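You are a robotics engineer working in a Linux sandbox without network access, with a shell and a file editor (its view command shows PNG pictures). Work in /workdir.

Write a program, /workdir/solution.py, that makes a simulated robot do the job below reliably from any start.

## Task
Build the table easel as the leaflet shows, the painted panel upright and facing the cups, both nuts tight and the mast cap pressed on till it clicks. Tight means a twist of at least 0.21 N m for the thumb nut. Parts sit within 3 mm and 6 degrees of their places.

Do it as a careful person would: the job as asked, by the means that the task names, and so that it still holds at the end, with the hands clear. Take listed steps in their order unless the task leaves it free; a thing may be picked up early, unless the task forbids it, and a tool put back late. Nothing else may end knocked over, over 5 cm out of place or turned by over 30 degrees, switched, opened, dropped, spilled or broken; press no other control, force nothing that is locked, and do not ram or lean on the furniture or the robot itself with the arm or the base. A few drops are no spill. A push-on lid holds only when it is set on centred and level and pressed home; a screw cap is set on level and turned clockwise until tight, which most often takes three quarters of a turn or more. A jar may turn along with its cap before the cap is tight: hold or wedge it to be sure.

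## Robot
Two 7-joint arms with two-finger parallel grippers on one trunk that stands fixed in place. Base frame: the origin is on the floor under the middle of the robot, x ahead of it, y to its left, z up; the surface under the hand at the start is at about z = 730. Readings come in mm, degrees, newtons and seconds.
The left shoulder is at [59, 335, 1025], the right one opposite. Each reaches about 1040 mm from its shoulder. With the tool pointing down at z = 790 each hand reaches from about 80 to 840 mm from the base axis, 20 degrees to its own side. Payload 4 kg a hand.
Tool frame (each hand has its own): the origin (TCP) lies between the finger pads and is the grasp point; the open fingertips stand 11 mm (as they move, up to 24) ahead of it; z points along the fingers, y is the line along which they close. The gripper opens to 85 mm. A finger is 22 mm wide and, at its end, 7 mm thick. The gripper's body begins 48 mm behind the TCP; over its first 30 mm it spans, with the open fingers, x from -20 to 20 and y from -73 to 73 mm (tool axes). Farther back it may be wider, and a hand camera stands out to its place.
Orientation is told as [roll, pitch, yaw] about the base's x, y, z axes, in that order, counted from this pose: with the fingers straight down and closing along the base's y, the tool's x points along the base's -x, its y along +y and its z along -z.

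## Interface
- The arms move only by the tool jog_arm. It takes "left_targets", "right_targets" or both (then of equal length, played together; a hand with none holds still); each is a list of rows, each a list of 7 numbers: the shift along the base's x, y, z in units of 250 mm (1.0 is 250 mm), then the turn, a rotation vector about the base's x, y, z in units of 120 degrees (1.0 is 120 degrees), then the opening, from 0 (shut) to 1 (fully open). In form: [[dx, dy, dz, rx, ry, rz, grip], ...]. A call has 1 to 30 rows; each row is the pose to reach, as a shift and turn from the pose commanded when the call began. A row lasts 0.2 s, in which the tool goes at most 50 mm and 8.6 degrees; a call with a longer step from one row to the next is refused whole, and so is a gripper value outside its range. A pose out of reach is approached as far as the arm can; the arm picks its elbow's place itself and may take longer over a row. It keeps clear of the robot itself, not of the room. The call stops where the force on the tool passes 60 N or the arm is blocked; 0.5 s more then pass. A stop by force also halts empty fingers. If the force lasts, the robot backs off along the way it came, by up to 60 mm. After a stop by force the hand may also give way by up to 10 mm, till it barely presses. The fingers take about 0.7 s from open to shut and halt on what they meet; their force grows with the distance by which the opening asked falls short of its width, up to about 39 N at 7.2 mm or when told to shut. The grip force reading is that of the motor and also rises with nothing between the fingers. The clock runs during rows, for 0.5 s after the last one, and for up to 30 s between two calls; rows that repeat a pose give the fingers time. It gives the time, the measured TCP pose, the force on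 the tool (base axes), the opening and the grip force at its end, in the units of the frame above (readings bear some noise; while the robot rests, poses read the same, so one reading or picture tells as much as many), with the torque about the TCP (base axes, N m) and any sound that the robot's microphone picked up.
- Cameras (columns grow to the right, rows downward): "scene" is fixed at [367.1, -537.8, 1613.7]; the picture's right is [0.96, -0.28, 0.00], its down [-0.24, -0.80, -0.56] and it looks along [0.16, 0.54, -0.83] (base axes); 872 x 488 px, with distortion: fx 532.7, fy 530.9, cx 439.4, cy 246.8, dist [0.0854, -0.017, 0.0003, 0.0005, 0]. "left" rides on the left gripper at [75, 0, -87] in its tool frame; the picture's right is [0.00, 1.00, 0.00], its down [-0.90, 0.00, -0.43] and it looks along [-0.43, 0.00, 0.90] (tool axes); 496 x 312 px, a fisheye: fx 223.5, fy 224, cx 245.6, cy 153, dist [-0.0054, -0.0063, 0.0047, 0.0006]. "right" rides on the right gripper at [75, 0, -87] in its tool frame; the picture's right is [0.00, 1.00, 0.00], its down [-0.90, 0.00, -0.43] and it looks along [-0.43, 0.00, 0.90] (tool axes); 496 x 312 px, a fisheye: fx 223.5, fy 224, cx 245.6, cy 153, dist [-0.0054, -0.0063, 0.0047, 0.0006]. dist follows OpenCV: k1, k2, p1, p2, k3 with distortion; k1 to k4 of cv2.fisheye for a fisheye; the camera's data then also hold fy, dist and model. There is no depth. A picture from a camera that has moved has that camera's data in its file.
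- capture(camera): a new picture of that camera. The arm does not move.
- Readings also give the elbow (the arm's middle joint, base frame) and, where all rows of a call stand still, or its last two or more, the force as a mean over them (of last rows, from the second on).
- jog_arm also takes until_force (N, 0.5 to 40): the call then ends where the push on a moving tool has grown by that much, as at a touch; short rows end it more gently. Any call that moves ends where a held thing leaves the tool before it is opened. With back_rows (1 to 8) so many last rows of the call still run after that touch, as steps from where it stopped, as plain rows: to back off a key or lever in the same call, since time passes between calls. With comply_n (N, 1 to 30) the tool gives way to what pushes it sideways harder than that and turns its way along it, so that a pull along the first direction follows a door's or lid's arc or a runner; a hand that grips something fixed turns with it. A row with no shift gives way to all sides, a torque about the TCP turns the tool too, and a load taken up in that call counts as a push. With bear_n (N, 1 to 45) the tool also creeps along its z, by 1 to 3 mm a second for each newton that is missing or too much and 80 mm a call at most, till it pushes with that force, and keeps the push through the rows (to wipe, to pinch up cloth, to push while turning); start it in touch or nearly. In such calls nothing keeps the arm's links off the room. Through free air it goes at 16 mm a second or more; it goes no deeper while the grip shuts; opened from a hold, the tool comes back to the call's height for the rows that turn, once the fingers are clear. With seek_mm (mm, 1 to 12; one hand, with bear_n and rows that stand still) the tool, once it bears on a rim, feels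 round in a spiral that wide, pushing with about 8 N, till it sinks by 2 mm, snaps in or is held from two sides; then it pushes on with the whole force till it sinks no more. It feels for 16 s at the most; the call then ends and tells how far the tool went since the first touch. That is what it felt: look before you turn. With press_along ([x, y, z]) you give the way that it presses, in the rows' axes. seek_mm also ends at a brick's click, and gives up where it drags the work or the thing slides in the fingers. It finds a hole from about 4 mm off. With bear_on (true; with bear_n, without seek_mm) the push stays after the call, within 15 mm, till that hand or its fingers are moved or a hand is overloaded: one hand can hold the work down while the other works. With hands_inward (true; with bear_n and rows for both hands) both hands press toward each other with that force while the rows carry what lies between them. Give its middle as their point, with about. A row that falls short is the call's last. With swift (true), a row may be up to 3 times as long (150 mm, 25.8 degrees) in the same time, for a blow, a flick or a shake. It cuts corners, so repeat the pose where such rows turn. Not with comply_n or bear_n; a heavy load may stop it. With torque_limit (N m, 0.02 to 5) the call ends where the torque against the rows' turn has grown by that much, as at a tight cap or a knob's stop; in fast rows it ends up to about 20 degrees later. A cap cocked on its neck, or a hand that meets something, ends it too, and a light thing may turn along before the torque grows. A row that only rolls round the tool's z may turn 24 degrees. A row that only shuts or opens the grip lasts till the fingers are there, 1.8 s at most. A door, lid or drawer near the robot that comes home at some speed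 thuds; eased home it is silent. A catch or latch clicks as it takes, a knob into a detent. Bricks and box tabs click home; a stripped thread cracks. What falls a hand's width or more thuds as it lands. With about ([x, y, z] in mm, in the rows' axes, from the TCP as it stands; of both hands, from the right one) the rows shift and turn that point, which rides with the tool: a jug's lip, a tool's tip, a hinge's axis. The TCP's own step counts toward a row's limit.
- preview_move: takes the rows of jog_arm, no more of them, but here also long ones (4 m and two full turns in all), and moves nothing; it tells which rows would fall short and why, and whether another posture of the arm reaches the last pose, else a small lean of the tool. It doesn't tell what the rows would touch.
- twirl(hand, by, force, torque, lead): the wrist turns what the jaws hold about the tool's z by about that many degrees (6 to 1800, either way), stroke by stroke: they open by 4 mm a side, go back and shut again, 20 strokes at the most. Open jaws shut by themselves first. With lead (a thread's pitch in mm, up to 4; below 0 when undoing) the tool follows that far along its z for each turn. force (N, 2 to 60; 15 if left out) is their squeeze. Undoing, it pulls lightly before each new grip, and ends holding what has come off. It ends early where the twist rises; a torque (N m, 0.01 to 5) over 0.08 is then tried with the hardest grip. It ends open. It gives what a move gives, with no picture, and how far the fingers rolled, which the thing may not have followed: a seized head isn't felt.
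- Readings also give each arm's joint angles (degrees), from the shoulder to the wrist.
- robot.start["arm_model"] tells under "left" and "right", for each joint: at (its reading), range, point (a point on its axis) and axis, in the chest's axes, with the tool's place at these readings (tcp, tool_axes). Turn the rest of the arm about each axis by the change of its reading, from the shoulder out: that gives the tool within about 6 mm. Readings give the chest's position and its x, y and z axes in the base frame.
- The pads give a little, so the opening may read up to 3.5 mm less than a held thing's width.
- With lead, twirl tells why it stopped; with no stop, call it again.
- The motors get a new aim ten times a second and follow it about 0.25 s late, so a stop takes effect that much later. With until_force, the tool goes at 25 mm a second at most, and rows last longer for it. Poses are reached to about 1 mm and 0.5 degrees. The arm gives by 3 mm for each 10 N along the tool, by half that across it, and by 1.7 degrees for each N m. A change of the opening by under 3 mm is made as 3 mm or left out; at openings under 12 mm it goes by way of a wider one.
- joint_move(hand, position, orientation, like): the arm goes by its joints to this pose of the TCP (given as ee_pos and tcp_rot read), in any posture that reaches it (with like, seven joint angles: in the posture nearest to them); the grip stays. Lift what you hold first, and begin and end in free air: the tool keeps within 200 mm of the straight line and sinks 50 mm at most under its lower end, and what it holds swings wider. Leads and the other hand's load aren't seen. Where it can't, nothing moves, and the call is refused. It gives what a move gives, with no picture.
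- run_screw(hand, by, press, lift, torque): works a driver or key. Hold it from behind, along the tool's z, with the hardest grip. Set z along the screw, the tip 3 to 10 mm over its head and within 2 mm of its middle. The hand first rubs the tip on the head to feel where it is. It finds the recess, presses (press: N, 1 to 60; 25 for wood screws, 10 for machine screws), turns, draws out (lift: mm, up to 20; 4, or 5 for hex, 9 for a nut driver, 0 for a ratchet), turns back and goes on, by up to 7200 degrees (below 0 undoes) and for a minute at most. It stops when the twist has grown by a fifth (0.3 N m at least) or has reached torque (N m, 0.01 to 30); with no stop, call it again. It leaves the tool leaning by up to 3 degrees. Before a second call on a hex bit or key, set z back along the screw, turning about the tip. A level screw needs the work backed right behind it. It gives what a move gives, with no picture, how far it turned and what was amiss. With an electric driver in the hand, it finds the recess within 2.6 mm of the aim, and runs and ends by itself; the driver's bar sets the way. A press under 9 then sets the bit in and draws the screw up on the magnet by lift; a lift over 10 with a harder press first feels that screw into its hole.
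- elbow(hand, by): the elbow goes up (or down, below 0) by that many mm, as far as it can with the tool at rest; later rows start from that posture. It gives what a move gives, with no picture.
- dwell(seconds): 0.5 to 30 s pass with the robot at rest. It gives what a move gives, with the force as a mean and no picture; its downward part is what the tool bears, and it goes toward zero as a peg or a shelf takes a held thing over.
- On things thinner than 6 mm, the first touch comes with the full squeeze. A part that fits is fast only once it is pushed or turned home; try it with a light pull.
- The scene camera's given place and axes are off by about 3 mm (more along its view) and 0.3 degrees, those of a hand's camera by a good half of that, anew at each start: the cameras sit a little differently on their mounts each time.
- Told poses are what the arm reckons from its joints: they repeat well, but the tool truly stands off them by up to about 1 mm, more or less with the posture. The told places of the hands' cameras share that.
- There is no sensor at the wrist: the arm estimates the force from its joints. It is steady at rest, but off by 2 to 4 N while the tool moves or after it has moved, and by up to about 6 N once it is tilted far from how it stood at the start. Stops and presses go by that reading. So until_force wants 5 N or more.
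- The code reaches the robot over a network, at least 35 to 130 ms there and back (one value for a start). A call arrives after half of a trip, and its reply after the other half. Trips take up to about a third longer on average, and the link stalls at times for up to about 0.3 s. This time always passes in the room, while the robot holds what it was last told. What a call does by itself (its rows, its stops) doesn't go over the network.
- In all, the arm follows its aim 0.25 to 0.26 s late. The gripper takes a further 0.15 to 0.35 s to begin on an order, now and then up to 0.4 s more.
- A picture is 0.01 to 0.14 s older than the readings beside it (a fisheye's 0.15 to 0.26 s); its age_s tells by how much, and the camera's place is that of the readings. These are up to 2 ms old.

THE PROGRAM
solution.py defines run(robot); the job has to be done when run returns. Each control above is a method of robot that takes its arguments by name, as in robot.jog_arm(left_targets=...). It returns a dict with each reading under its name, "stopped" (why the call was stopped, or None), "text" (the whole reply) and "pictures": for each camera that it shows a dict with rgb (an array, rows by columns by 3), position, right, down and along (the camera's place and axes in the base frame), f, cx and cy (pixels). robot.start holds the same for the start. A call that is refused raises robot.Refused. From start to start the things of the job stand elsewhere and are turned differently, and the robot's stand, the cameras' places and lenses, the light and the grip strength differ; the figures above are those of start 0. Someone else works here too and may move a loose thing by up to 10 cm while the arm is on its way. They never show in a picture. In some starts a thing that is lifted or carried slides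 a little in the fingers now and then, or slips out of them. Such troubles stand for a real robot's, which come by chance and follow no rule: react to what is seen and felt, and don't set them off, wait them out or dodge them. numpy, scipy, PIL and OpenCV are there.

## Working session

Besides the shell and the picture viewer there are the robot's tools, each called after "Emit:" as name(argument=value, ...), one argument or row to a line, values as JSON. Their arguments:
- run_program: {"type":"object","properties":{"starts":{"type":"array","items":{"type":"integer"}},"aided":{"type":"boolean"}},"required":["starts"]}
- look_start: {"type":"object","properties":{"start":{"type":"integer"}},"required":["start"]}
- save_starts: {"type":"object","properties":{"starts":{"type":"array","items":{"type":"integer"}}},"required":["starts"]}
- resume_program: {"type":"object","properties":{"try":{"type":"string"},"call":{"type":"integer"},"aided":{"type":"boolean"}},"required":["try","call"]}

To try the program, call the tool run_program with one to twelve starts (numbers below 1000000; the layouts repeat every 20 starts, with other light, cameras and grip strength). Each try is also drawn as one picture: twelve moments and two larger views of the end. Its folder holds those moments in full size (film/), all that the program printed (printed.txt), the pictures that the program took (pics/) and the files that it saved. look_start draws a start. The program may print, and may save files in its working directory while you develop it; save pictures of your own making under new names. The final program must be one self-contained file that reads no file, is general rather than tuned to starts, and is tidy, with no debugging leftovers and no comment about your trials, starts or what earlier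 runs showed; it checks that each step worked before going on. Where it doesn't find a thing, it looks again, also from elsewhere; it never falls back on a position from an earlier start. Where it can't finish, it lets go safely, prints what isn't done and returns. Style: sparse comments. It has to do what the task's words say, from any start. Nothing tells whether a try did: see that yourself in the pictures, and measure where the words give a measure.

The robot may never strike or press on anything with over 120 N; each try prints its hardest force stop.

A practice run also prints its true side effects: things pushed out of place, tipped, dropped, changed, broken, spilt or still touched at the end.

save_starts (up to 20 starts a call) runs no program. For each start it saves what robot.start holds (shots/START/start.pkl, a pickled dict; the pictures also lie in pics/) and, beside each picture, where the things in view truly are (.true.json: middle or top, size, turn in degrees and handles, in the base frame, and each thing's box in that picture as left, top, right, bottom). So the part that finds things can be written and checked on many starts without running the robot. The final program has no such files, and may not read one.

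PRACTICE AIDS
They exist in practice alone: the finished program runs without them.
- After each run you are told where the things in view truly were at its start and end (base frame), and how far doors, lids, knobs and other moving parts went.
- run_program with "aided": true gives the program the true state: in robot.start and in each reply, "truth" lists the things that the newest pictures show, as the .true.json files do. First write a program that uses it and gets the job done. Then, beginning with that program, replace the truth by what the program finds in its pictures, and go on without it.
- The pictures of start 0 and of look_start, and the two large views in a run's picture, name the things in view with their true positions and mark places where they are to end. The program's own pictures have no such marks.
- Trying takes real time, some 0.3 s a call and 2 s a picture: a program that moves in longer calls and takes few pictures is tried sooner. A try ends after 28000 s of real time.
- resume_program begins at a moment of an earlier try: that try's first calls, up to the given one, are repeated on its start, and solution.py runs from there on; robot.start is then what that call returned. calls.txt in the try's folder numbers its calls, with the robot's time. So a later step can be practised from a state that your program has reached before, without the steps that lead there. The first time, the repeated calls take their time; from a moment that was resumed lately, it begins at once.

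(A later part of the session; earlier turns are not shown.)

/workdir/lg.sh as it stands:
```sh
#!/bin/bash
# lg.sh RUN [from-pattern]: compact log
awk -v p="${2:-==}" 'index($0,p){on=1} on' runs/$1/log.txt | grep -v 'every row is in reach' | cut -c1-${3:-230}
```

```bash
cd /workdir && cat src/h_rig.py
```

```text
# ---------------------------------------------------------------- moving and looking

# The table stands in a corner: the arms keep within this distance to the left of the mat's middle.
WALL = 662.
# From this height a hand may swing about without meeting the easel.
HIGH = 1170.


class Astray(Exception):
    """A thing is not where it was believed to be."""


class Lost(Failed):
    """A thing is nowhere to be seen."""


class Blocked(Failed):
    """An arm was held up on its way."""


class Rig:
    """The robot and what it knows of the table."""

    def __init__(self, robot):
        self.robot = robot
        self.arms = [Arm(robot.start, name) for name in ('left', 'right')]
        self.things, self.fitted, self.views, self.faults = [], {}, [], []
        self.mat = self.base = None
        self.heard, self.redone = '', set()
        self.reply = robot.start  # dev

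    def read(self, reply):
        for arm in self.arms:
            arm.read(reply)
            if arm.thing:
                arm.thing.T = arm.at @ arm.hold
        self.heard += str(reply.get('heard') or '')
        self.reply = reply  # dev
        if reply.get('heard'): log('   heard', reply['heard'])  # dev

    def jog(self, paths, touching=False, **options):
        """Plays each arm's poses. Returns why the robot stopped, if it did."""
        count = max(map(len, paths.values())) + 1
        paths = {arm: list(path) + [path[-1]] * (count - len(path)) for arm, path in paths.items()}
        size = 20 if any(gap(arm.aim, T)[1] > 80 for arm, path in paths.items() for T in path) else 30
        for first in range(0, count, size):
            pieces = {arm: path[first:first + size] for arm, path in paths.items()}
            targets = {f'{arm.name}_targets': rows_for(arm, piece) for arm, piece in pieces.items()}
            reply = self.robot.jog_arm(**targets, **options)
            self.read(reply)
            stopped = reply['stopped'] or ('out of reach' if 'out of reach' in reply['text'] else '')
            if stopped and 'as was asked' not in stopped: log('   STOP', stopped[:150], [l for l in reply['text'].split('\n') if 'reach' in l])  # dev
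            for arm, piece in pieces.items():
                if not stopped:
                    arm.aim = piece[-1]
                elif "row's line" in stopped:
                    line = chain([arm.aim, *piece], .2, 1.)
                    arm.aim = min(line, key=lambda T: np.hypot(*gap(T, arm.at)))
                else:
                    arm.aim = arm.at
            if 'left the tool' in stopped:
                if any(arm.thing for arm in paths):
                    raise Astray
                # Shut fingers that come away from a touch are taken to have lost something.
                here = min(range(first, count)[:size], key=lambda i: sum(np.hypot(*gap(path[i], arm.at)) for arm, path in paths.items()))
                return self.jog({arm: chain([arm.aim, *path[here:]]) for arm, path in paths.items()}, touching, **options)
            if stopped:
                return stopped
        if not touching:
            for arm in paths:
                # The joints stick a little, so the commanded pose is learnt from many readings.
                miss = offset(arm.at, arm.aim, np.zeros(3))
                if norm(miss[:3]) > 1.2 or norm(miss[3:]) > .6: log('   miss', miss)  # dev
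                arm.aim = nudged(arm.aim, miss * (.2 if norm(miss[:3]) < 1.5 and norm(miss[3:]) < .8 else 1), arm.aim[:3, 3])
        return ''

    def move(self, arm, *goals, touching=False):
        if self.jog({arm: chain([arm.aim, *goals])}, touching):
            raise Blocked(f'the {arm.name} arm was held up')

    def feel(self, arm, goal, force=7., step=4.):
        """A straight move that ends at a touch. Tells whether it met something."""
        return bool(self.jog({arm: between(arm.aim, goal, step)}, True, until_force=force))

    def push(self, arm, goal, force=7., step=4.):
        """The same, but the force reading is unsteady, so a stop counts only if it comes again at the same place."""
        stopped = self.feel(arm, goal, force, step)
        for _ in range(3):
            if stopped and gap(arm.at, goal)[0] > .8:
                before, stopped = arm.at, self.feel(arm, goal, force + 1, min(step, 2))
                if gap(arm.at, before)[0] < 1.5:
                    break
        return stopped

    def jaws(self, arm, width):
        arm.grip = width
        self.jog({arm: [arm.aim]}, True)

    def room(self, arm, *without):
        """What an arm has to keep clear of. For no arm in particular, the other one does not count."""
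        things = [t for t in self.things if t not in without and not (arm and t is arm.thing)]
        wall = Solids.of([box(1500, (WALL, WALL + 500), (0, 1500), pose(self.mat.middle))])
        return Room(things, [wall] + [a.bulk() for a in self.arms if arm and a is not arm])

    def balls(self, arm):
        if arm.thing:
            return np.vstack([hand_balls(round(arm.opening)), load_balls(arm.thing, arm.hold)])
        return hand_balls(round(max(arm.opening, arm.grip)))

    def travel(self, arm, goal, then=()):
        """Takes the hand to a pose, around what is in the way, if it can go on from there. Tells whether it went."""
        room, balls = self.room(arm), self.balls(arm)
        path, q = arm.route(arm.q, arm.aim, goal, balls, room, then)
        for y, yaw in itertools.product((200, 420), (60, 200)):
            if path is None:
                middle = pose([460, y * arm.side, 1100], rot(Z * yaw * arm.side) @ DOWN)
                first, q = arm.route(arm.q, arm.aim, middle, balls, room)
                more, q = arm.route(q, middle, goal, balls, room, then) if first else (None, None)
                path = more and first + more
        if path is None:
            return False
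        q = arm.follow(arm.q, path)[-1]  # dev
        began = self.reply['t']  # dev
        arm.trail = [arm.aim, *path]
        stopped = self.jog({arm: path})
        log('   travel', arm.name, len(path), '%.1fs' % (self.reply['t'] - began), np.degrees(q).round(), np.degrees(arm.q).round(), stopped or 'every row is in reach')  # dev
        if stopped and stopped != 'out of reach':
            raise Blocked(f'the {arm.name} arm was held up')
        return not stopped and self.reaches(arm, then)

    def reaches(self, arm, poses):
        """The arm picks its elbow's place itself, so only the robot can tell for sure whether it gets on from here."""
        if not len(poses):
            return True
        reply = self.robot.preview_move(**{f'{arm.name}_targets': rows_for(arm, poses)})
        if 'every row is in reach' not in reply['text']: log('   PREVIEW', np.degrees(arm.q).round(), len(poses), reply['text'][:200])  # dev
        return 'fall short' not in reply['text']

    def rise(self, arm):
        """Takes a hand up to where its joints can be unwound without sweeping over anything."""
        def above(T, R=LEVEL):
            return arm.within_reach(pose([*T[:2, 3], max(T[2, 3], HIGH)], R @ T[:3, :3]))

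        def follow(*way):
            clear = self.room(arm).admits(self.balls(arm), chain([arm.aim, *way], 16, 4), -1)
            if clear:
                self.jog({arm: chain([arm.aim, *way])})
            return clear

        for attempt in range(5):
            if not any(self.travel(arm, above(arm.aim, R)) for R in (swing(arm.aim[:3, 2], -Z), LEVEL)) and not follow(above(arm.aim)):
                self.push(arm, withdrawn(arm, arm.aim), 12, 5)
                if not follow(above(arm.aim)):
                    self.push(arm, above(arm.aim), 12, 5)
            log('   risen', attempt, arm.aim[:3, 3].round(), np.degrees(arm.q).round())  # dev
            if arm.aim[2, 3] > HIGH - 50:
                return
            # The arm is in its own way: it rolls off the wrist's stop or goes back the way it came, and lifts its elbow.
            if attempt % 2 or not follow(turned(arm.aim, arm.forward(arm.q)[2][6] * -40 * np.sign(arm.q[6]))):
                here = min(range(len(arm.trail)), key=lambda i: np.hypot(*gap(arm.trail[i], arm.aim)))
                follow(*arm.trail[here::-1])
            with contextlib.suppress(self.robot.Refused):
                self.read(self.robot.elbow(hand=arm.name, by=200))
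        raise Blocked(f'the {arm.name} arm could not be raised')

    def park(self, arm, afresh=False):
        if gap(arm.aim, arm.rest)[0] > 20 and not self.travel(arm, arm.rest):
            self.rise(arm)
        if afresh or gap(arm.aim, arm.rest)[0] > 20 or not arm.at_ease(arm.q):
            began, q = self.reply['t'], arm.q  # dev
            angles = Rotation.from_matrix(arm.rest[:3, :3] @ DOWN).as_euler('xyz', degrees=True)
            for _ in range(3):
                with contextlib.suppress(self.robot.Refused):
                    self.read(self.robot.joint_move(hand=arm.name, position=arm.rest[:3, 3].tolist(), orientation=angles.tolist(),
                                                    like=np.degrees(arm.home).tolist()))
                    arm.aim = arm.rest if gap(arm.at, arm.rest)[0] < 3 else arm.at
                    break
            if gap(arm.aim, arm.rest)[0] > 20:
                raise Blocked(f'the {arm.name} arm could not be taken aside')
            log('   unwound', arm.name, np.degrees(q).round(), np.degrees(arm.q).round(), '%.1fs' % (self.reply['t'] - began), gap(arm.at, arm.aim))  # dev

    def reach(self, arm, goal, then=()):
        if not self.travel(arm, goal, then):
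            self.park(arm, True)
            self.jaws(arm, arm.grip)
            if not self.travel(arm, goal, then) and not self.travel(arm, goal):
                raise Blocked(f'the {arm.name} arm found no way')

    def unwind(self):
        """Rests an arm whose elbow or wrist has drifted into an awkward posture."""
        for arm in self.arms:
            if not arm.at_ease(arm.route(arm.q, arm.aim, arm.rest, self.balls(arm), self.room(arm))[1]):
                self.park(arm)

    def other(self, arm):
        return self.arms[arm is self.arms[0]]

    def use(self, arm):
        if not self.other(arm).thing:
            self.park(self.other(arm))

    def look(self, arm):
        reply = self.robot.capture(camera=arm.name)
        picture = reply['pictures'][arm.name]
        # The hand's pose and the camera's are two noisy readings of the same thing.
        arm.lenses.append(inv(arm.at) @ camera_pose(picture))
        lens = squared(np.mean(arm.lenses, 0))
        arm.at = squared((arm.at + camera_pose(picture) @ inv(lens)) / 2)
        if arm.thing:
            arm.thing.T = arm.at @ arm.hold
        view = View(picture, arm.at, arm.opening, arm.mount)
        view.told = arm.at @ lens
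        view.number = self.shots = getattr(self, 'shots', -1) + 1  # dev
        view.truth = reply.get('truth')  # dev
        view.before = dict(things=[(t.kind, t.T) for t in self.things], fitted={k: self.things.index(t) for k, t in self.fitted.items() if t in self.things}, hand=arm.name, held=arm.thing and self.things.index(arm.thing), seat=arm.seat, width=arm.plan and arm.plan.grip.width)  # dev
        self.views.append(view)
        return view

    def vantage(self, target, distance, unlike=(), side=np.zeros(3)):
        """Takes a picture of a point from a clear spot toward a side, unlike the given views. None if there is no such spot."""
        leans = [np.zeros(3)] + [n * a for a in (20, 40, 55) for n in circle(10)]
        turns = [rot(lean) @ rot(Z * yaw) @ DOWN for lean in leans for yaw in range(0, 360, 30)]
        sight = rot(Y * -12) @ Z
        tools = np.array([pose(target - R @ (EYE + sight * distance), R) for R in turns])
        eyes = target - tools[:, :3, :3] @ sight * distance
        alike = sum(20 * ramp(unit(eyes - target) @ unit(v.T[:3, 3] - target), .75, .97) for v in unlike)
        alike -= 60 * unit(eyes - target) @ side
        others = [t for t in self.things if not t.shape.solids.distance(place(inv(t.T), [target])).min() < 8]
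        points, spots = target + np.vstack([circle(6) * 15, Z * 5]), []
        for thing in (t for t in others if t.kind != 'mat'):
            points = points[thing.shape.solids.distance(place(inv(thing.T), points)).min(1) > 2]
        for arm in (a for a in self.arms if not a.thing):
            away = np.array([np.dot(gap(arm.aim, T), (.01, .04)) for T in tools])
            spots += [(cost, arm, T, eye) for cost, T, eye in zip(strain(arm, tools) + away + alike, tools, eyes) if cost < np.inf]
        tries, rooms = 12, {arm: self.room(arm if self.other(arm).thing else None) for arm in self.arms}
        for _, arm, tool, eye in sorted(spots, key=lambda s: s[0]):
            if not any(t.shape.hides(place(inv(t.T), eye), place(inv(t.T), points)).sum() > 1 for t in others if t.kind != 'mat'):
                if rooms[arm].admits(self.balls(arm), [tool], 25):
                    self.use(arm)
                    if self.travel(arm, tool):
                        return self.look(arm)
                    tries -= 1
                    if not tries:
                        break

    # ------------------------------------------------------------ taking stock

    def find_mat(self):
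        self.views = [View(self.robot.start['pictures'][a.name], a.at, a.opening, a.mount) for a in self.arms]
        for x in (400, 500, None):
            self.mat = landmark(Chart(self.views, (150, 950), (-650, 750), [], 5.), 'mat', [], np.arange(-8, 9, 2.))
            if self.mat:
                self.things.append(self.mat)
                return
            if x:
                self.jog({a: between(a.aim, pose([x, 230 * a.side, 1120], DOWN)) for a in self.arms})
                for arm in self.arms:
                    self.look(arm)
        raise Failed('the mat was not found')

    def chart(self, views, cell=3., back=330, others=None):
        x, y = self.mat.middle[:2]
        return Chart(views, (x - 270, x + back), (y - 550, y + 570), others or self.things, cell)

    def tune(self):
        calibrate(self.things, self.views, [FLAT if t.kind in LANDMARKS else doubt(3., .5) for t in self.things], (5, 3, 2, 1.5))

    def survey(self):
        self.find_mat()
        for arm in self.arms:
            arm.mount.patch = place(self.mat.T, grid((-160, 160), (-425, 425), 14, 0.).reshape(-1, 3))
        for x, height, pitch, y in [(-100, 255, 15, y) for y in (0, 160, 320)] + [(0, 270, -5, y) for y in (320, 160, 0)]:
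            R = rot(Y * pitch) @ DOWN
            tools = [pose(place(self.mat.T, [x, y + first, height]) - R @ EYE, R) for first in (75, -405)]
            self.jog({arm: between(arm.aim, arm.within_reach(T)) for arm, T in zip(self.arms, tools)})
            for arm in self.arms:
                self.look(arm)
        self.tune()
        self.base = landmark(self.chart(self.views, 5.), 'base', self.things, np.arange(-45, 46, 3.))
        if not self.base:
            raise Failed('the base was not found')
        self.things.append(self.base)
        chart = self.chart(self.views, 4., 450)
        self.things += filter(None, [landmark(chart, 'leaflet', self.things, np.arange(-40, 41, 2.))])
        self.things += search(chart, 'panel', 1, self.things)
        self.tune()
        self.take_stock()
        self.things += search(self.chart(self.views), 'block', 1, self.things)
        self.tune()
        for fallen in (False, True):
            for spots in ([(200, -300), (200, 0), (200, 300)], [(-80, -460), (-200, 0), (-80, 480)]):
                if self.missing():
                    for x, y in spots:
                        self.vantage(place(self.mat.T, [x, y, 0]), 250, self.views[-6:] if fallen else ())
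                    self.take_stock(fallen)
        for thing in list(self.things):
            self.things += fixtures(thing, self.mat)

    def missing(self):
        counts = {kind: n - sum(t.kind == kind for t in self.things) for kind, n in KIT.items()}
        return {kind: n for kind, n in counts.items() if n > 0}

    def take_stock(self, fallen=False):
        for again in (True, False):
            chart = self.chart(self.views)
            for kind, count in self.missing().items():
                self.things += search(chart, kind, count, self.things, fallen)
            if not (again and [hint for hint in chart.hints[:3] if self.vantage(hint, 230)]):
                break

    def inspect(self, thing, count):
        """Fits a thing's pose to new close pictures from several sides, and to one more if it fits them poorly."""
        views, earlier, others = [], best_views(thing, thing.views, self.things, 2), [t for t in self.things if t is not thing]
        for more in (count, 1):
            for view in filter(None, (self.vantage(thing.middle, 130 + thing.shape.radius, views) for _ in range(more))):
                views.append(view)
                seen = Thing(thing.kind, thing.T)
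                refine(seen, [view], others, (6, 4, 3, 2), doubt(3., 3.))
                if merit(seen, [view], others) < .2:
                    self.note('gone', [view], [thing])  # dev
                    raise Astray
            thing.views = views + earlier
            polish(thing, thing.views, self.things, thing.fallen)
            self.note('inspect', views, [thing])  # dev
            if not views or merit(thing, views, others) > .55:
                break
        for end in sorted(np.outer(SIDES, thing.T[:3, 2]), key=lambda axis: axis @ (X - 2 * Z)) if thing.kind == 'cup' else ():
            if openness(thing, views) < .6:
                views += filter(None, [self.vantage(thing.middle + end * 10, 160, side=unit(end + Z * .5))])
                polish(thing, views or earlier, self.things, thing.fallen)
                self.note('inspect', views, [thing], 'open %.2f' % openness(thing, views))  # dev

    def recover(self, thing):
        """Finds a thing again that has been moved or has fallen."""
        others = [t for t in self.things if t is not thing]
        # One that has not fallen may still stand about where it stood.
        self.things = others + [Thing(thing.kind, thing.T)] * bool(not thing.fallen or thing.kind == 'panel' and thing.T[2, 3] < MAT + 50)
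        last = thing.middle * [1, 1, 0] + Z * MAT if thing.fallen else thing.middle
        everywhere = [place(self.mat.T, [x, y, 0]) for x, y in ((-120, 300), (150, 350), (150, 0), (150, -350), (-120, -300), (-150, 0))]
        views, hints = [], []
        try:
            for spots in ([last, last], [last], sorted(everywhere, key=lambda p: norm(p - last))[:3], everywhere):
                for spot in hints + spots:
                    views += filter(None, [self.vantage(spot, 260, views[-2:])])
                if not views:
                    continue
                xs, ys = last[:2, None] + [-220, 220]
                chart = Chart(views, xs, ys, others) if len(spots) < 3 else self.chart(views, others=others)
                found, hints = search(chart, thing.kind, 1, others, thing.fallen), chart.hints[:1]
                if not found and thing.fallen and len(views) > 2 and thing.kind != 'panel':
                    found = rummage(views, thing.kind, xs, ys, others)
                if found:
                    thing.T, thing.views, thing.checked = found[0].T, views, False
                    self.note('recover', views, [thing])  # dev
                    return
        finally:
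            self.things = others + [thing]
        raise Lost(f'the {thing.kind} was not found')

    def note(self, tag, views, things, *more):  # dev
        import pickle  # dev
        said = []  # dev
        for t in things:  # dev
            truth = [q for v in views for q in (getattr(v, 'truth', None) or []) if t.kind in q['name'] and not (t.kind in ('mast', 'panel') and q['name'].endswith(('cap', 'clamp')))]  # dev
            near = min(truth, key=lambda q: norm(t.middle - q['centre'])) if truth else None  # dev
            said.append('%s m%.2f' % (t.kind, merit(t, views[-1:], self.things)) + (' e%s t%d/%d' % ((t.middle - near['centre']).round(1), round(angle(t.T[:3, 2], Z)), near['tilt']) if near else ''))  # dev
        log('%.0f' % self.reply['t'], tag, '#%s' % [getattr(v, 'number', -1) for v in views], *said, *more)  # dev
        with open('notes.pkl', 'ab') as f:  # dev
            for v in views: pickle.dump(dict(tag=tag, n=getattr(v, 'number', -1), png=cv2.imencode('.png', v.rgb)[1], cam=(v.focal, v.centre, v.bend, v.told, v.mount.error, v.grey), tool=v.tool, width=v.width, truth=getattr(v, 'truth', None), before=getattr(v, 'before', None), things=[(t.kind, t.T, t in things) for t in self.things]), f)  # dev


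def rows_for(arm, poses):
    rows, last = [], np.zeros(3)
    for T in poses:
        turn = rotvec(T[:3, :3] @ arm.aim[:3, :3].T)
        last = min(turn, turn - 360 * unit(turn), key=lambda r: norm(r - last))
        rows.append(np.r_[(T[:3, 3] - arm.aim[:3, 3]) / 250, last / 120, arm.grip / 85].tolist())
    return rows


def fixtures(thing, mat):
    """The holders in which the kit's small parts and the panel come."""
    floor = thing.T[:3, 3] * [1, 1, 0] + Z * MAT
    if thing.kind == 'washer' and thing.T[2, 3] > MAT + 4:
        return [Thing('bar', pose(floor, mat.T[:3, :3]))]
    if thing.kind == 'peg':
        along = unit(thing.T[:3, 2] * [1, 1, 0])
        return [Thing('cradle', pose(floor + along * 18, swing(X, along)))]
    if thing.kind == 'panel':
        return [Thing('feet', pose(floor, swing(Y, thing.T[:3, 1] * [1, 1, 0])))]
    return []
```

```bash
cd /workdir && cat exp_pop.py; sed -n 140,170p runs/040_start118/calls.txt | cut -c1-200; bash lg.sh 040_start118 "== ('ledge'" 40 | cut -c1-220
```

```text
def _b(s):
    r=s.robot
    def say(tag):
        rep=r.capture(camera='scene')
        log(tag,[(q['name'][-6:],np.round(q['centre'],1).tolist(),q.get('tilt'),q.get('yaw')) for q in rep['truth'] if q['name'].endswith(('peg','upright','ledge')) and q['centre'][2]>760])
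    say('start')
Builder.build=_b
Builder.leave=lambda s:None
class _P:
    def __init__(s,r,st): s._r=r; s.start=st
    def __getattr__(s,k): return getattr(s._r,k)
_init0=Builder.__init__
Builder.__init__=lambda s,robot:_init0(s,_P(robot,__import__('pickle').load(open('/workdir/shots/107/start.pkl','rb'))))
140 233.6 s jog_arm
141 235.5 s jog_arm
142 237.6 s jog_arm
143 237.6 s capture
144 238.8 s jog_arm
145 240.9 s jog_arm
146 240.9 s preview_move
147 241.0 s capture
148 242.8 s jog_arm
149 242.9 s capture
150 246.5 s jog_arm
151 247.5 s jog_arm
152 248.4 s jog_arm
153 251.3 s jog_arm
154 252.7 s jog_arm
155 254.3 s jog_arm
156 255.7 s jog_arm
157 257.5 s jog_arm
158 258.9 s jog_arm
159 260.7 s jog_arm
160 262.2 s jog_arm
161 264.5 s jog_arm
162 266.7 s jog_arm
163 269.6 s jog_arm
164 269.7 s capture
165 274.9 s jog_arm
166 276.2 s jog_arm
167 277.5 s jog_arm
168 277.6 s capture
169 283.3 s jog_arm
170 284.3 s jog_arm
== ('ledge', 0) t=220.0 cpu=77 mem=173
222 pegs #[40] peg m0.58 peg m0.55
plan ('ledge', 0) left w50 [-7.  0. 10.]
232 take #[41] ledge m0.74 [-1.6 -0.2  0
   grip 50.0 50 [ 0.66 -0.65  0.49  0.02
   slip? 0.72 0.49 [ 0.7  1.4 -3.   2.2 
241 sight #[43] ledge m0.59 upright m0.0
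   slip? 0.89 0.68 [ 0.3  0.4 -1.9  1.3 
243 sight #[44] ledge m0.60 upright m0.0
   landed True 1.5 1.4 [-0.5 -0.7 -1.5] 
   peck 0.0 0.1 sunk -0.1 [-0.4  0.4  0.
   peck 0.6 0.6 sunk -0.1 [-1.   0.  -0.
   peck -0.6 -0.5 sunk -0.1 [-1.4  0.9 -
   peck 1.2 1.4 sunk 5.1 [0.3 0.4 3.3] [
   drawn 3.6 [-0.9 -0.4 -2.7] [-0.03 -0.
270 angled #[45] ledge m0.69 False [12.0
   home False left -1.5 off [-0.5  0.3 -
278 done #[46] ledge m0.32 [-0.3  1.  -0
== ('rail', 0) t=277.5 cpu=81 mem=173
plan ('rail', 0) left w26 [ 0.  0. 11.] 
284 take #[47] rail m0.85 [-0.9 -1.  -0.
   grip 25.8 26 [ 0.24  0.45  0.13  0.02
296 sight #[49] rail m0.68 upright m0.00
297 sight #[50] rail m0.72 upright m0.00
   caught -1.3 [-0.5  0.6  0.5]
   caught -1.4 [-0.3  0.5  1.6]
306 sight #[51] rail m0.70 upright m0.00
   caught -1.4 [0.4 0.  0.9]
   miss [ 1.26 -0.25 -0.43 -0.19 -0.31 -
   caught -1.3 [-0.1  0.5  0. ]
   miss [ 2.03 -0.14 -0.43 -0.19 -0.31 -
   caught -1.1 [-0.1  0.6  4.7]
319 sight #[52] rail m0.71 upright m0.00
   caught -1.2 [-0.2  0.9  4.5]
   caught -1.3 [-0.3  0.8  5. ]
   caught -1.2 [-1.1 -0.8  0.1]
332 sight #[53] rail m0.71 upright m0.00
   caught -1.3 [-0.7  0.3  1. ]
   miss [ 0.39 -0.22  0.1  -0.12 -0.53 -
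   caught -1.3 [-1.1  0.4  0.6]
   miss [ 1.32 -0.4   0.09 -0.12 -0.83 -
   caught -1.0 [ 0.2 -0.1  4.5]
345 sight #[54] rail m0.70 upright m0.00
   caught -1.3 [-0.5  0.4  0. ]
   caught -1.0 [-0.3  1.9  5.4]
   caught -1.6 [-0.2 -0.2  0.4]
357 sight #[55] rail m0.69 upright m0.00
   miss [ 1.21 -0.32 -0.52  0.28 -0.43 -
   caught -1.4 [ 0.3 -0.7  0.2]
   caught -1.2 [-0.1 -0.4  0.1]
   caught -1.1 [-0.4  0.   0. ]
370 sight #[56] rail m0.70 upright m0.00
   miss [ 1.3  -0.16 -0.33  0.28 -0.45  
   caught -1.4 [-1.3  0.3  0.2]
   miss [ 1.39 -0.09 -0.43  0.28 -0.45 -
   caught -1.2 [-0.7  0.7 -0.8]
   miss [ 1.91  0.21 -0.14  0.28 -0.45 -
   caught -1.2 [-0.8  0.2  0.1]
382 sight #[57] rail m0.71 upright m0.00
misfit
389 stage #[58] rail m0.77
397 inspect #[59] rail m0.87
   moved upright 93 250 533 1 [-0.3 -3.1
420 review #[60, 61] base m0.70 upright 
plan ('rail', 0) left w26 [ 0.  0. 11.] 
423 take #[62] rail m0.88 [-0.8  0.4 -0.
   grip 25.8 26 [ 0.05 -0.1   0.12  0.2 
436 sight #[64] rail m0.75 upright m0.01
437 sight #[65] rail m0.75 upright m0.00
   caught -0.6 [-0.2  1.5  5.5]
   caught -0.3 [0.  0.  1.6]
446 sight #[66] rail m0.76 upright m0.00
   miss [ 0.91 -0.34 -0.32 -0.21 -0.33 -
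   caught -0.5 [-0.2  0.7  4.2]
   caught -0.4 [-0.6 -0.1  3.6]
   caught -0.3 [ 0.1 -0.5  5.5]
459 sight #[67] rail m0.77 upright m0.00
   caught -0.5 [-0.8 -0.5  1.2]
   caught -0.6 [-0.6  0.2  1.3]
   miss [ 1.47 -0.77 -0.35  0.32 -0.33  
   caught -0.3 [0.3 0.7 3.9]
471 sight #[68] rail m0.72 upright m0.00
   caught -0.4 [-0.7  0.1  0.9]
   caught -0.4 [-0.5 -0.8  1. ]
   miss [ 1.05  1.19 -0.16  0.11 -0.06  
   caught -0.4 [0.2 0.3 4.4]
484 sight #[69] rail m0.78 upright m0.00
   caught -0.5 [-0.3 -0.6  4. ]
   caught -0.3 [-0.2 -0.4  3.8]
   caught -0.2 [-0.3 -0.9  3.8]
497 sight #[70] rail m0.77 upright m0.00
   caught -0.4 [-0.5  0.5  1. ]
   caught -0.1 [-1.1 -0.4  5. ]
   caught -0.5 [-0.3  0.   0.5]
509 sight #[71] rail m0.76 upright m0.00
   miss [ 0.88  0.03 -0.11 -0.18 -0.64  
   caught -0.4 [-0.4  0.5  0.2]
   miss [ 1.23 -0.31 -0.1  -0.18 -0.54 -
   caught -0.3 [0.  0.  0.5]
   miss [ 1.35  0.15 -0.01 -0.18 -0.54 -
   caught -0.4 [-0.6  1.1 -0.6]
522 sight #[72] rail m0.76 upright m0.00
misfit
   miss [ 1.11 -0.63  0.72  0.57 -0.18 -
531 stage #[73] rail m0.84
   miss [ 0.94 -0.49  0.48  0.56 -0.25 -
   miss [ 0.46 -0.45 -0.04  0.7  -0.2   
539 inspect #[74] rail m0.88
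   shown base 658 1317
   moved upright 91 254 555 3 [-0.3 -3. 
560 review #[75, 76] base m0.68 upright 
plan ('rail', 0) left w26 [ 0.  0. 11.] 
563 take #[77] rail m0.88 [ 0.7  0.1  0.
   grip 25.8 26 [ 0.29 -0.46 -0.59  0.28
574 sight #[79] rail m0.76 upright m0.00
576 sight #[80] rail m0.76 upright m0.00
   caught -0.3 [-0.6 -0.3  6.1]
   caught -0.4 [-1.1  0.2  3.9]
585 sight #[81] rail m0.74 upright m0.00
   caught -0.3 [0.  0.3 4. ]
   caught -0.2 [-0.6 -0.2  3.6]
   caught -0.4 [-0.8  0.4  0.4]
598 sight #[82] rail m0.75 upright m0.00
   caught -0.4 [ 0.9 -0.8  1. ]
   caught -0.3 [-1.1 -0.6  4.9]
   caught -0.3 [-0.6 -0.2  4.9]
610 sight #[83] rail m0.76 upright m0.00
   caught -0.4 [0.2 0.9 4.5]
   caught -0.3 [-0.2 -1.2  3.6]
   caught -0.2 [0.1 1.  4.8]
623 sight #[84] rail m0.75 upright m0.00
   caught -0.3 [-0.8  0.6  4.6]
   caught -0.1 [-0.7 -1.   4.3]
   caught -0.2 [-1.4 -0.2  4.7]
636 sight #[85] rail m0.77 upright m0.00
   caught -0.3 [-1.  -0.9 -0.2]
   caught -0.3 [-1.1 -0.6  5.2]
   caught -0.1 [-0.3  0.   3.9]
648 sight #[86] rail m0.74 upright m0.00
   caught -0.1 [ 0.  -0.8  3.8]
   caught -0.2 [0.2 0.9 5.6]
   caught -0.3 [0.7 0.3 4.4]
661 sight #[87] rail m0.74 upright m0.03
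misfit
669 stage #[88] rail m0.82
676 inspect #[89] rail m0.87
   shown base 608 1326
   moved upright 69 147 487 10 [-0.3 -3.
   moved upright 74 214 546 2 [-0.9 -3.1
697 review #[90, 91] base m0.70 upright 
plan ('rail', 0) left w26 [ 0.  0. 11.] 
700 take #[92] rail m0.88 [-0.2  0.3 -0.
   grip 25.8 26 [ 0.01 -0.26  0.07 -0.05
712 sight #[94] rail m0.74 upright m0.02
713 sight #[95] rail m0.74 upright m0.00
   caught -0.3 [0.1 0.4 5.1]
   caught -0.4 [-0.1 -0.8  3.6]
723 sight #[96] rail m0.73 upright m0.00
   caught -0.3 [-0.5 -0.4  3.9]
   caught -0.6 [-0.5 -0.5  4.9]
   caught -0.4 [-1.7  0.2  4.1]
736 sight #[97] rail m0.74 upright m0.00
   caught -0.5 [ 0.  -0.2  0.7]
   caught -0.5 [-0.4 -1.   6.3]
   caught -0.4 [-0.3  0.   5.3]
749 sight #[98] rail m0.76 upright m0.00
   caught -0.3 [-0.3  0.3 -0.1]
   caught -0.4 [-0.4 -0.3  1.3]
   caught -0.4 [1.2 0.4 3.9]
762 sight #[99] rail m0.75 upright m0.00
   miss [ 0.84 -0.3   0.39 -0.21 -0.57  
   caught -0.3 [0.4 1.  6. ]
   caught -0.4 [ 0.4 -0.7  0.6]
   caught -0.4 [-0.5 -0.1  4.7]
775 sight #[100] rail m0.74 upright m0.0
   miss [ 1.18  0.46 -0.12 -0.18 -0.46 -
   caught -0.4 [-0.8 -0.2  4.5]
   caught -0.5 [-0.3  1.2  0.6]
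   caught -0.3 [0.2 0.5 1. ]
788 sight #[101] rail m0.76 upright m0.0
   miss [ 0.5  -0.07 -0.69 -0.04 -0.77 -
   caught -0.4 [-1.7 -0.6  4.6]
   miss [ 0.35  0.01 -0.09 -0.04 -0.77 -
   caught -0.3 [ 0.4 -0.9  4.5]
   caught -0.2 [0.6 0.  0.9]
801 sight #[102] rail m0.76 upright m0.0
misfit
   miss [ 0.99  0.3  -0.2   0.57 -0.06 -
808 stage #[103] rail m0.83
   miss [ 1.47  0.26  0.3   0.55 -0.07 -
815 inspect #[104] rail m0.87
   miss [-0.8  -0.93 -0.54 -0.1   0.2   
   moved upright 139 184 488 8 [ 0.7 -3.
   moved upright 74 279 560 3 [-0.5 -2.8
837 review #[105, 106] base m0.70 uprigh
plan ('rail', 0) left w26 [ 0.  0. 11.] 
840 take #[107] rail m0.86 [-1.4  0.2 -0
   grip 25.8 26 [-0.61  0.09 -0.14 -0.33
851 sight #[109] rail m0.70 upright m0.0
853 sight #[110] rail m0.73 upright m0.0
   caught -0.2 [-0.4 -1.7  1.7]
   caught 0.1 [-0.4 -0.8  1.2]
862 sight #[111] rail m0.76 upright m0.0
   caught -0.2 [0.  0.3 4.5]
   caught -0.2 [-0.7 -0.6  5. ]
   caught -0.3 [ 0.7 -0.7  1. ]
875 sight #[112] rail m0.75 upright m0.0
   caught -0.2 [0.2 0.4 4.9]
   caught -0.1 [ 1.1 -0.8  1.7]
   miss [ 1.7  -0.32 -0.25 -0.14 -0.19 -
   caught -0.3 [0.2 0.3 3.8]
887 sight #[113] rail m0.72 upright m0.0
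   caught -0.1 [0.1 0.  4.4]
   caught -0.2 [-0.8 -0.7  0.4]
   caught -0.1 [-0.2  0.1  4.5]
900 sight #[114] rail m0.75 upright m0.0
   caught -0.0 [ 0.2 -0.1  4. ]
   caught -0.3 [-1.4 -0.3  4.3]
   caught -0.0 [-1.   0.4  4.8]
913 sight #[115] rail m0.77 upright m0.0
   caught -0.2 [0.2 0.1 4.1]
   caught -0.1 [-0.5 -0.4  4.1]
   caught 0.1 [-0.3 -0.1  4.6]
925 sight #[116] rail m0.77 upright m0.0
   caught -0.2 [-0.1 -0.2  5.3]
   caught -0.1 [-0.3  0.2  0.5]
   caught -0.2 [-0.2 -0.5  5.3]
938 sight #[117] rail m0.76 upright m0.0
misfit
946 stage #[118] rail m0.84
952 inspect #[119] rail m0.88
   moved upright 76 272 565 3 [-0.6 -2.9
975 review #[120, 121] base m0.71 uprigh
plan ('rail', 0) left w26 [ 0.  0. 11.] 
979 take #[122] rail m0.87 [-0.7  0.2 -0
   grip 25.8 26 [-0.3  -0.37 -0.19  0.19
990 sight #[124] rail m0.73 upright m0.0
992 sight #[125] rail m0.71 upright m0.0
   caught -0.4 [-0.6  0.4  5.1]
   caught -0.3 [-0.1 -0.7  3.7]
1000 sight #[126] rail m0.73 upright m0.
   caught -0.3 [ 0.7 -0.7  2.9]
   caught -0.3 [ 0.1 -0.5  3.8]
   caught -0.2 [0.  0.4 3.7]
1013 sight #[127] rail m0.75 upright m0.
   caught -0.3 [-0.2  0.9  4.7]
   caught -0.5 [-0.3  0.5  4.5]
   caught -0.3 [-0.3  0.8  4.3]
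1026 sight #[128] rail m0.74 upright m0.
   caught -0.2 [0.4 0.8 4.4]
   caught -0.3 [0.1 0.2 5.3]
   caught -0.2 [ 0.9 -0.5  3.5]
1038 sight #[129] rail m0.77 upright m0.
   caught -0.4 [1.5 0.7 3.7]
   caught -0.3 [ 0.1 -0.6  2.8]
   caught -0.2 [0.9 0.9 4.6]
1051 sight #[130] rail m0.77 upright m0.
   caught -0.0 [0.  0.3 3.7]
   caught -0.2 [-0.1  1.4  3.7]
   caught -0.2 [ 0.2 -0.4  0.6]
1064 sight #[131] rail m0.77 upright m0.
   caught -0.1 [-0.1 -0.6  5.1]
   caught -0.2 [-0.2  1.3  3.9]
   caught -0.1 [0.1 0.4 3.9]
1076 sight #[132] rail m0.77 upright m0.
misfit
1084 stage #[133] rail m0.82
1090 inspect #[134] rail m0.88
   moved upright 74 272 558 4 [-0.7 -2.7
   moved ledge 108 213 996 1 [-3.9  7.9 
1112 review #[135, 136] base m0.73 uprig
plan ('rail', 0) left w26 [ 0.  0. 11.] 
1115 take #[137] rail m0.86 [-1.1 -0.1 -
   grip 25.8 26 [ 0.21 -0.07 -0.16 -0.  
1126 sight #[139] rail m0.73 upright m0.
1128 sight #[140] rail m0.77 upright m0.
   caught -0.3 [ 0.9 -0.5  3.9]
   caught -0.3 [-0.1 -1.1  3. ]
1137 sight #[141] rail m0.75 upright m0.
   caught -0.4 [0.2 1.  3.7]
   caught -0.3 [0.5 0.6 0.2]
   caught -0.2 [0.9 0.9 3. ]
1150 sight #[142] rail m0.75 upright m0.
   caught -0.2 [-0.3  0.3  4.1]
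   caught -0.3 [-0.6 -0.6  1. ]
   caught -0.2 [ 0.6  0.  -0.1]
1162 sight #[143] rail m0.74 upright m0.
   caught -0.5 [-0.2  0.5  5. ]
   caught -0.3 [ 1.2 -0.3  4. ]
   caught -0.2 [0.1 0.4 4.6]
1175 sight #[144] rail m0.75 upright m0.
   caught -0.0 [0.  0.5 4.4]
   caught -0.2 [-0.6  0.6  4.6]
   caught 0.1 [0.5 0.  4.8]
1188 sight #[145] rail m0.75 upright m0.
   caught -0.2 [-0.3 -0.2  3.8]
   caught -0.2 [-0.4  0.3  4.6]
   caught -0.0 [0.7 0.8 4.7]
1200 sight #[146] rail m0.74 upright m0.
   caught -0.1 [0.4 0.8 4.5]
   caught -0.4 [0.9 1.2 0.7]
   caught -0.2 [0.1 0.6 0.1]
1213 sight #[147] rail m0.75 upright m0.
misfit
   miss [ 1.64 -0.08 -0.17  0.3  -0.08  
1222 stage #[148] rail m0.81
   miss [-0.44  1.14  0.18 -0.    0.2   
1229 inspect #[149] rail m0.88
   moved upright 129 181 513 11 [ 0.5 -3
   moved upright 16 265 531 2 [-0.6 -3.1
   moved ledge 108 292 1000 4 [-0.4 -0.2
1250 review #[150, 151] base m0.69 uprig
plan ('rail', 0) left w26 [ 0.  0. 11.] 
1254 take #[152] rail m0.88 [-0.9  0.7 -
   grip 25.8 26 [ 0.02 -0.16 -0.29 -0.14
1264 sight #[154] rail m0.69 upright m0.
1266 sight #[155] rail m0.74 upright m0.
   caught -0.4 [0.2 1.3 5.5]
   caught -0.5 [1.2 1.2 4.5]
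1274 sight #[156] rail m0.78 upright m0.
   caught -0.2 [1.2 2.  5.1]
   caught -0.2 [-0.1  0.9  3.9]
   caught -0.4 [ 0.8 -0.7  0.1]
1287 sight #[157] rail m0.78 upright m0.
   caught -0.2 [0.5 1.3 4.2]
   caught -0.2 [ 0.4 -0.2  5. ]
   caught -0.1 [-0.2  0.8  2.5]
1300 sight #[158] rail m0.78 upright m0.
   caught -0.3 [1.  0.5 4.9]
   caught -0.3 [0.3 0.6 0.7]
   caught -0.2 [0.3 1.  0. ]
1313 sight #[159] rail m0.76 upright m0.
   caught -0.2 [ 0.1 -0.4  0.3]
   miss [ 1.4  -0.74 -0.35  0.04 -0.88  
   caught -0.4 [ 2.2 -0.1  4.1]
   caught -0.2 [2.  0.2 4.1]
1326 sight #[160] rail m0.76 upright m0.
   caught -0.3 [0.4 0.2 4.3]
   caught -0.6 [-0.4  1.2  4.4]
   caught -0.2 [0.8 0.2 4. ]
1338 sight #[161] rail m0.72 upright m0.
   caught -0.4 [0.7 0.8 4.5]
   caught -0.4 [1.  0.6 4.3]
   caught -0.4 [ 1.1 -0.7  4.8]
1351 sight #[162] rail m0.75 upright m0.
misfit
1359 stage #[163] rail m0.83
1366 inspect #[164] rail m0.88
   moved upright 8 274 531 2 [-0.5 -2.8 
   moved ledge 259 356 983 1 [ 0.1 -0.3 
1387 review #[165, 166] base m0.71 uprig
EXC Traceback (most recent call last):
  File "solution.py", line 2813, in run
    builder.build()
    ~~~~~~~~~~~~~^^
  File "<string>", line 25, in _build
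  File "solution.py", line 2779, in buil
    self.fit(step)
    ~~~~~~~~^^^^^^
  File "<string>", line 21, in _fit
  File "solution.py", line 2444, in fit
    self.persist(attempt, choose)
    ~~~~~~~~~~~~^^^^^^^^^^^^^^^^^
  File "solution.py", line 2384, in pers
    raise Failed(f'the {thing.kind} coul
<run_path>.Failed: the rail could not be

END 1396.2 ['the rail could not be put i
```

```bash
cd /workdir && cat src/c_parts.py; cat devrun.py; ls runs | tail -5
```

```text
# ---------------------------------------------------------------- the kit

POST = 90.
SIDES = (-1, 1)

WHEEL = circle(48)[:, [2, 0, 1]]

SHAPES = {
    'base': Shape('wood', [box((-110, 40), 120, (-26, 0))],
                  [box(7.3, (s * POST - 7.3, s * POST + 7.3), (-21, 0)) for s in SIDES]
                  + [rod(20, -8, 0, (-80, s * 36, 0)) for s in SIDES]),
    'upright': Shape('wood', [box(7, 7, (-20, 0)), box(10, 10, (0, 146)), rod(3.5, 146, 184)],
                     [rod(4.1, -10, 10, (0, 0, 32), X)]),
    'peg': Shape('brown', [rod(7.6, -13.4, -.5), rod(3.8, -.5, 26.2)], dome=(26.2, 3.8), step=2., rough=.5),
    'ledge': Shape('wood', [box((-32, 18), 114, (0, 20)), box((-32, -24), 64, (20, 30))],
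                   [box((-24, -19), 64, (10, 20))]
                   + [box(10.5, (s * POST - 10.5, s * POST + 10.5), (0, 20)) for s in SIDES]
                   + [box((-32, -10.5), (s * POST - 8.6, s * POST + 8.6), (0, 4)) for s in SIDES]),
    'rail': Shape('wood', [box(13, 110, (0, 22))],
                  [box(4.5, 8, (0, 22)), rod(4.1, -13, -4.5, (0, 0, 13), X), rod(4.1, 4.5, 13, (0, 0, 13), X)]
                  + [rod(4.5, 0, 22, (0, s * POST, 0)) for s in SIDES]),
    'washer': Shape('slate', [rod(11, 0, 4)], [rod(4.5, 0, 4)], step=2., rough=.25),
    'nut': Shape('brass', [rod(7, 0, 4), rod(13.55, 4, 14)], [rod(3.9, 0, 14)], step=2., rough=.3),
    'mast': Shape('wood', [box(4.2, 7.7, (-21, 0)), box(7, 11, (0, 56)), rod(4, 56, 65)],
                  [rod(4.1, -4.2, 4.2, (0, 0, -9), X)], step=2.),
    'panel': Shape('white', [box(2, 60, (0, 150))], prints=[(n * r + [-2, 0, 75], -X, n) for r in (32, 50) for n in WHEEL]),
    'clamp': Shape('wood', [box((-38, 14), 20, (0, 12)), box((-38, -30), 20, (-11, 0))], [box(7.5, 11.5, (0, 12))], step=2.),
    'cap': Shape('brown', [rod(10.4, 0, 11.3)], [rod(4.2, 0, 8)], dome=(11.3, 10.6), step=2., rough=.4),
    'cup': Shape('white', [rod(19, 0, 34)], [rod(16, 3, 34)], rough=.25),
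    'block': Shape('wood', [box(15, 13, (0, 10.5))], step=2.),
    'mat': Shape('grey', [box(165, 430, (-12, 0))], step=2.),
    'leaflet': Shape('white', [box(1, 222, (0, 295))]),
    'bar': Shape('wood', [box(18, 4, (0, 8))]),
    'cradle': Shape('wood', [box(4, 7.5, (0, 11))]),
    'feet': Shape('wood', [box((x - 4, x + 4), (y - 6, y + 6), (0, 24)) for x in (-7, 7) for y in (-50, 50)]),
}


def rolled(first, axis, angles):
    return [rot(axis * a) @ first for a in angles]


LEVEL, LYING = np.eye(3), rot(Y * 90)
# How each kind may lie (apart from its heading): as a rule, and after a fall. Then the headings that look alike.
RESTS = {
    'mat': ([LEVEL], [], 180),
    'base': ([LEVEL], [], 360),
    'leaflet': ([rot(Y * 30)], [], 360),
    'panel': ([rot(Y * -4)], [LYING], 360),
    'upright': ([LYING], [rot(X * 90) @ LYING], 360),
    'mast': ([LYING], [rot(X * 90) @ LYING], 360),
    'peg': ([LYING], [LEVEL], 360),
    'ledge': (rolled(LEVEL, Y, (0, 15, -15)), rolled(LEVEL, Y, (90, 180, 270)), 360),
    'rail': (rolled(LEVEL, Y, (0, 35, 90, -35)), [], 180),
    'clamp': (rolled(LEVEL, Y, (0, 15)), rolled(LEVEL, X, (90, 180, 270)) + rolled(LEVEL, Y, (90, 270)), 360),
    'block': ([LEVEL], [], 180),
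    'washer': ([LEVEL], [], 360),
    'nut': (rolled(LEVEL, Y, (0, 45, 90)), rolled(LEVEL, Y, (160, 180)), 360),
    'cap': (rolled(LEVEL, Y, (0, 35, 100)), rolled(LEVEL, Y, (180,)), 360),
    'cup': (rolled(LEVEL, Y, (0, 25, 80)), rolled(LEVEL, Y, (180,)), 360),
}


def usual_rest(kind):
    return rot(Y * 11.5) if kind == 'clamp' else RESTS[kind][0][0]


ROUND = ('peg', 'washer', 'nut', 'cap', 'cup')
KIT = {'panel': 1, 'ledge': 1, 'upright': 2, 'rail': 1, 'mast': 1, 'clamp': 1, 'peg': 3, 'cap': 1, 'nut': 2, 'washer': 2, 'cup': 2}
# exec'd at the beginning of run() in dev builds: state dumps, tracebacks
import pickle as _pk, traceback as _tb, time as _tm, resource as _rs
_START={485.8:0,510.0:1,478.2:2,537.3:3,444.1:4,489.9:5,482.6:6,493.1:7,509.9:8,453.8:9,454.6:10,449.4:11,433.2:12,487.6:13,523.0:14,486.1:15,501.3:16,517.5:18,483.2:19}
def _dump(b,tag):
    st=dict(t=b.reply['t'],things=[(t.kind,t.T,t.checked,t.fallen) for t in b.things],fitted={k:b.things.index(t) for k,t in b.fitted.items() if t in b.things},
        arms=[(a.aim,a.grip,a.mount.error,a.mount.grey,a.mount.patch) for a in b.arms],shots=getattr(b,'shots',-1))
    with open('states.pkl','ab') as f: _pk.dump((tag,st),f)
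def _load(b,path,tag):
    with open(path,'rb') as f:
        while True:
            k,st=_pk.load(f)
            if k==tag: break
    b.things=[]
    for kind,T,c,fa in st['things']:
        t=Thing(kind,T); t.checked,t.fallen=c,fa; b.things.append(t)
    b.fitted={k:b.things[i] for k,i in st['fitted'].items()}; b.mat,b.base=b.things[:2]
    for a,(aim,g,e,grey,patch) in zip(b.arms,st['arms']): a.aim,a.grip,a.mount.error,a.mount.grey,a.mount.patch=aim,g,e,grey,patch
    b.shots=st['shots']
_fit0=Builder.fit
def _fit(s,step):
    _dump(s,step); log('== %s t=%.1f cpu=%.0f mem=%d'%(step,s.reply['t'],_tm.process_time(),_rs.getrusage(0).ru_maxrss/1024)); return _fit0(s,step)
Builder.fit=_fit
_build0=Builder.build
def _build(s):
    try: return _build0(s)
    except Failed: raise
    except Exception: log(_tb.format_exc()); raise Failed('crash')
Builder.build=_build
040_start124
040_start125
040_start126
040_start127
041_start118
```

```bash
cd /workdir
echo "exec(open('/workdir/exp_pop.py').read(), G)" >> trial.py; cat trial.py
```

```text
G=globals(); G['G']=G; exec(open('/workdir/devrun.py').read(), G)
n=_START.get(round(robot.start['left_ee_pos'][0],1))
log('start',n)
exec(open('/workdir/exp_pop.py').read(), G)
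```

Emit:
resume_program(
  try="040_start118",
  call=152,
  aided=true,
)

```text
start 118: the program ran to its end; ended at 248 s after 1 calls; force stops 0; side effects: easel ledge is still touched; picture: runs/042_start118/film.png
truly, at the start (base frame, mm): easel upright middle [552.0, 290.0, 752.0], turned -90.0 degrees; thick washer middle [415.0, -85.0, 752.0], turned -90.0 degrees; white water cup middle [392.0, -306.0, 759.0], turned 121.0 degrees; easel upright middle [552.0, 346.0, 752.0], turned -90.0 degrees; thick washer middle [415.0, -135.0, 752.0], turned -90.0 degrees; white water cup middle [726.0, -149.0, 747.0], turned 36.0 degrees; dark peg middle [503.0, -75.0, 750.0], turned -90.0 degrees; dark peg middle [503.0, -127.0, 750.0], turned -90.0 degrees; dark peg middle [487.0, -179.0, 750.0], turned -90.0 degrees; grooved ledge middle [425.0, 105.0, 757.0], turned -90.0 degrees; easel cross rail middle [565.0, 407.0, 753.0], turned 9.0 degrees; short mast middle [462.0, 477.0, 749.0], turned -90.0 degrees; painted panel middle [648.0, -195.0, 817.0], turned -90.0 degrees; panel clamp middle [404.0, 375.0, 749.0], turned 76.0 degrees; thumb nut middle [366.0, -117.0, 742.0], turned -17.0 degrees; thumb nut middle [568.0, -221.0, 749.0], turned 94.0 degrees
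truly, at the end (base frame, mm): easel upright middle [609.0, 15.0, 850.0], turned -92.0 degrees; thick washer middle [415.0, -85.0, 752.0], turned -90.0 degrees; white water cup middle [392.0, -306.0, 759.0], turned 121.0 degrees; easel upright middle [610.0, 195.0, 850.0], turned -89.0 degrees; thick washer middle [415.0, -135.0, 752.0], turned -90.0 degrees; white water cup middle [726.0, -149.0, 747.0], turned 36.0 degrees; dark peg middle [576.0, 21.0, 775.0], turned -75.0 degrees; dark peg middle [607.0, 195.0, 800.0], turned -89.0 degrees; dark peg middle [487.0, -179.0, 750.0], turned -91.0 degrees; grooved ledge middle [597.0, 106.0, 932.0], turned -90.0 degrees; easel cross rail middle [565.0, 407.0, 753.0], turned 9.0 degrees; short mast middle [462.0, 477.0, 749.0], turned -90.0 degrees; painted panel middle [647.0, -195.0, 817.0], turned -90.0 degrees; panel clamp middle [404.0, 375.0, 749.0], turned 76.0 degrees; thumb nut middle [366.0, -117.0, 742.0], turned -18.0 degrees; thumb nut middle [568.0, -221.0, 749.0], turned 94.0 degrees
```

Emit:
resume_program(
  try="040_start118",
  call=146,
  aided=true,
)

```text
start 118: the program ran to its end; ended at 241 s after 1 calls; force stops 0; side effects: easel ledge is still touched; picture: runs/043_start118/film.png
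truly, at the start (base frame, mm): easel upright middle [552.0, 290.0, 752.0], turned -90.0 degrees; thick washer middle [415.0, -85.0, 752.0], turned -90.0 degrees; white water cup middle [392.0, -306.0, 759.0], turned 121.0 degrees; easel upright middle [552.0, 346.0, 752.0], turned -90.0 degrees; thick washer middle [415.0, -135.0, 752.0], turned -90.0 degrees; white water cup middle [726.0, -149.0, 747.0], turned 36.0 degrees; dark peg middle [503.0, -75.0, 750.0], turned -90.0 degrees; dark peg middle [503.0, -127.0, 750.0], turned -90.0 degrees; dark peg middle [487.0, -179.0, 750.0], turned -90.0 degrees; grooved ledge middle [425.0, 105.0, 757.0], turned -90.0 degrees; easel cross rail middle [565.0, 407.0, 753.0], turned 9.0 degrees; short mast middle [462.0, 477.0, 749.0], turned -90.0 degrees; painted panel middle [648.0, -195.0, 817.0], turned -90.0 degrees; panel clamp middle [404.0, 375.0, 749.0], turned 76.0 degrees; thumb nut middle [366.0, -117.0, 742.0], turned -17.0 degrees; thumb nut middle [568.0, -221.0, 749.0], turned 94.0 degrees
truly, at the end (base frame, mm): easel upright middle [610.0, 15.0, 850.0], turned -90.0 degrees; thick washer middle [415.0, -85.0, 752.0], turned -90.0 degrees; white water cup middle [392.0, -306.0, 759.0], turned 121.0 degrees; easel upright middle [611.0, 195.0, 850.0], turned -90.0 degrees; thick washer middle [415.0, -135.0, 752.0], turned -90.0 degrees; white water cup middle [726.0, -149.0, 747.0], turned 36.0 degrees; dark peg middle [608.0, 16.0, 799.0], turned -90.0 degrees; dark peg middle [609.0, 196.0, 799.0], turned -90.0 degrees; dark peg middle [487.0, -179.0, 750.0], turned -91.0 degrees; grooved ledge middle [545.0, 107.0, 990.0], turned -90.0 degrees; easel cross rail middle [565.0, 407.0, 753.0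], turned 9.0 degrees; short mast middle [462.0, 477.0, 749.0], turned -90.0 degrees; painted panel middle [647.0, -195.0, 817.0], turned -90.0 degrees; panel clamp middle [404.0, 375.0, 749.0], turned 76.0 degrees; thumb nut middle [366.0, -117.0, 742.0], turned -18.0 degrees; thumb nut middle [568.0, -221.0, 749.0], turned 94.0 degrees
```

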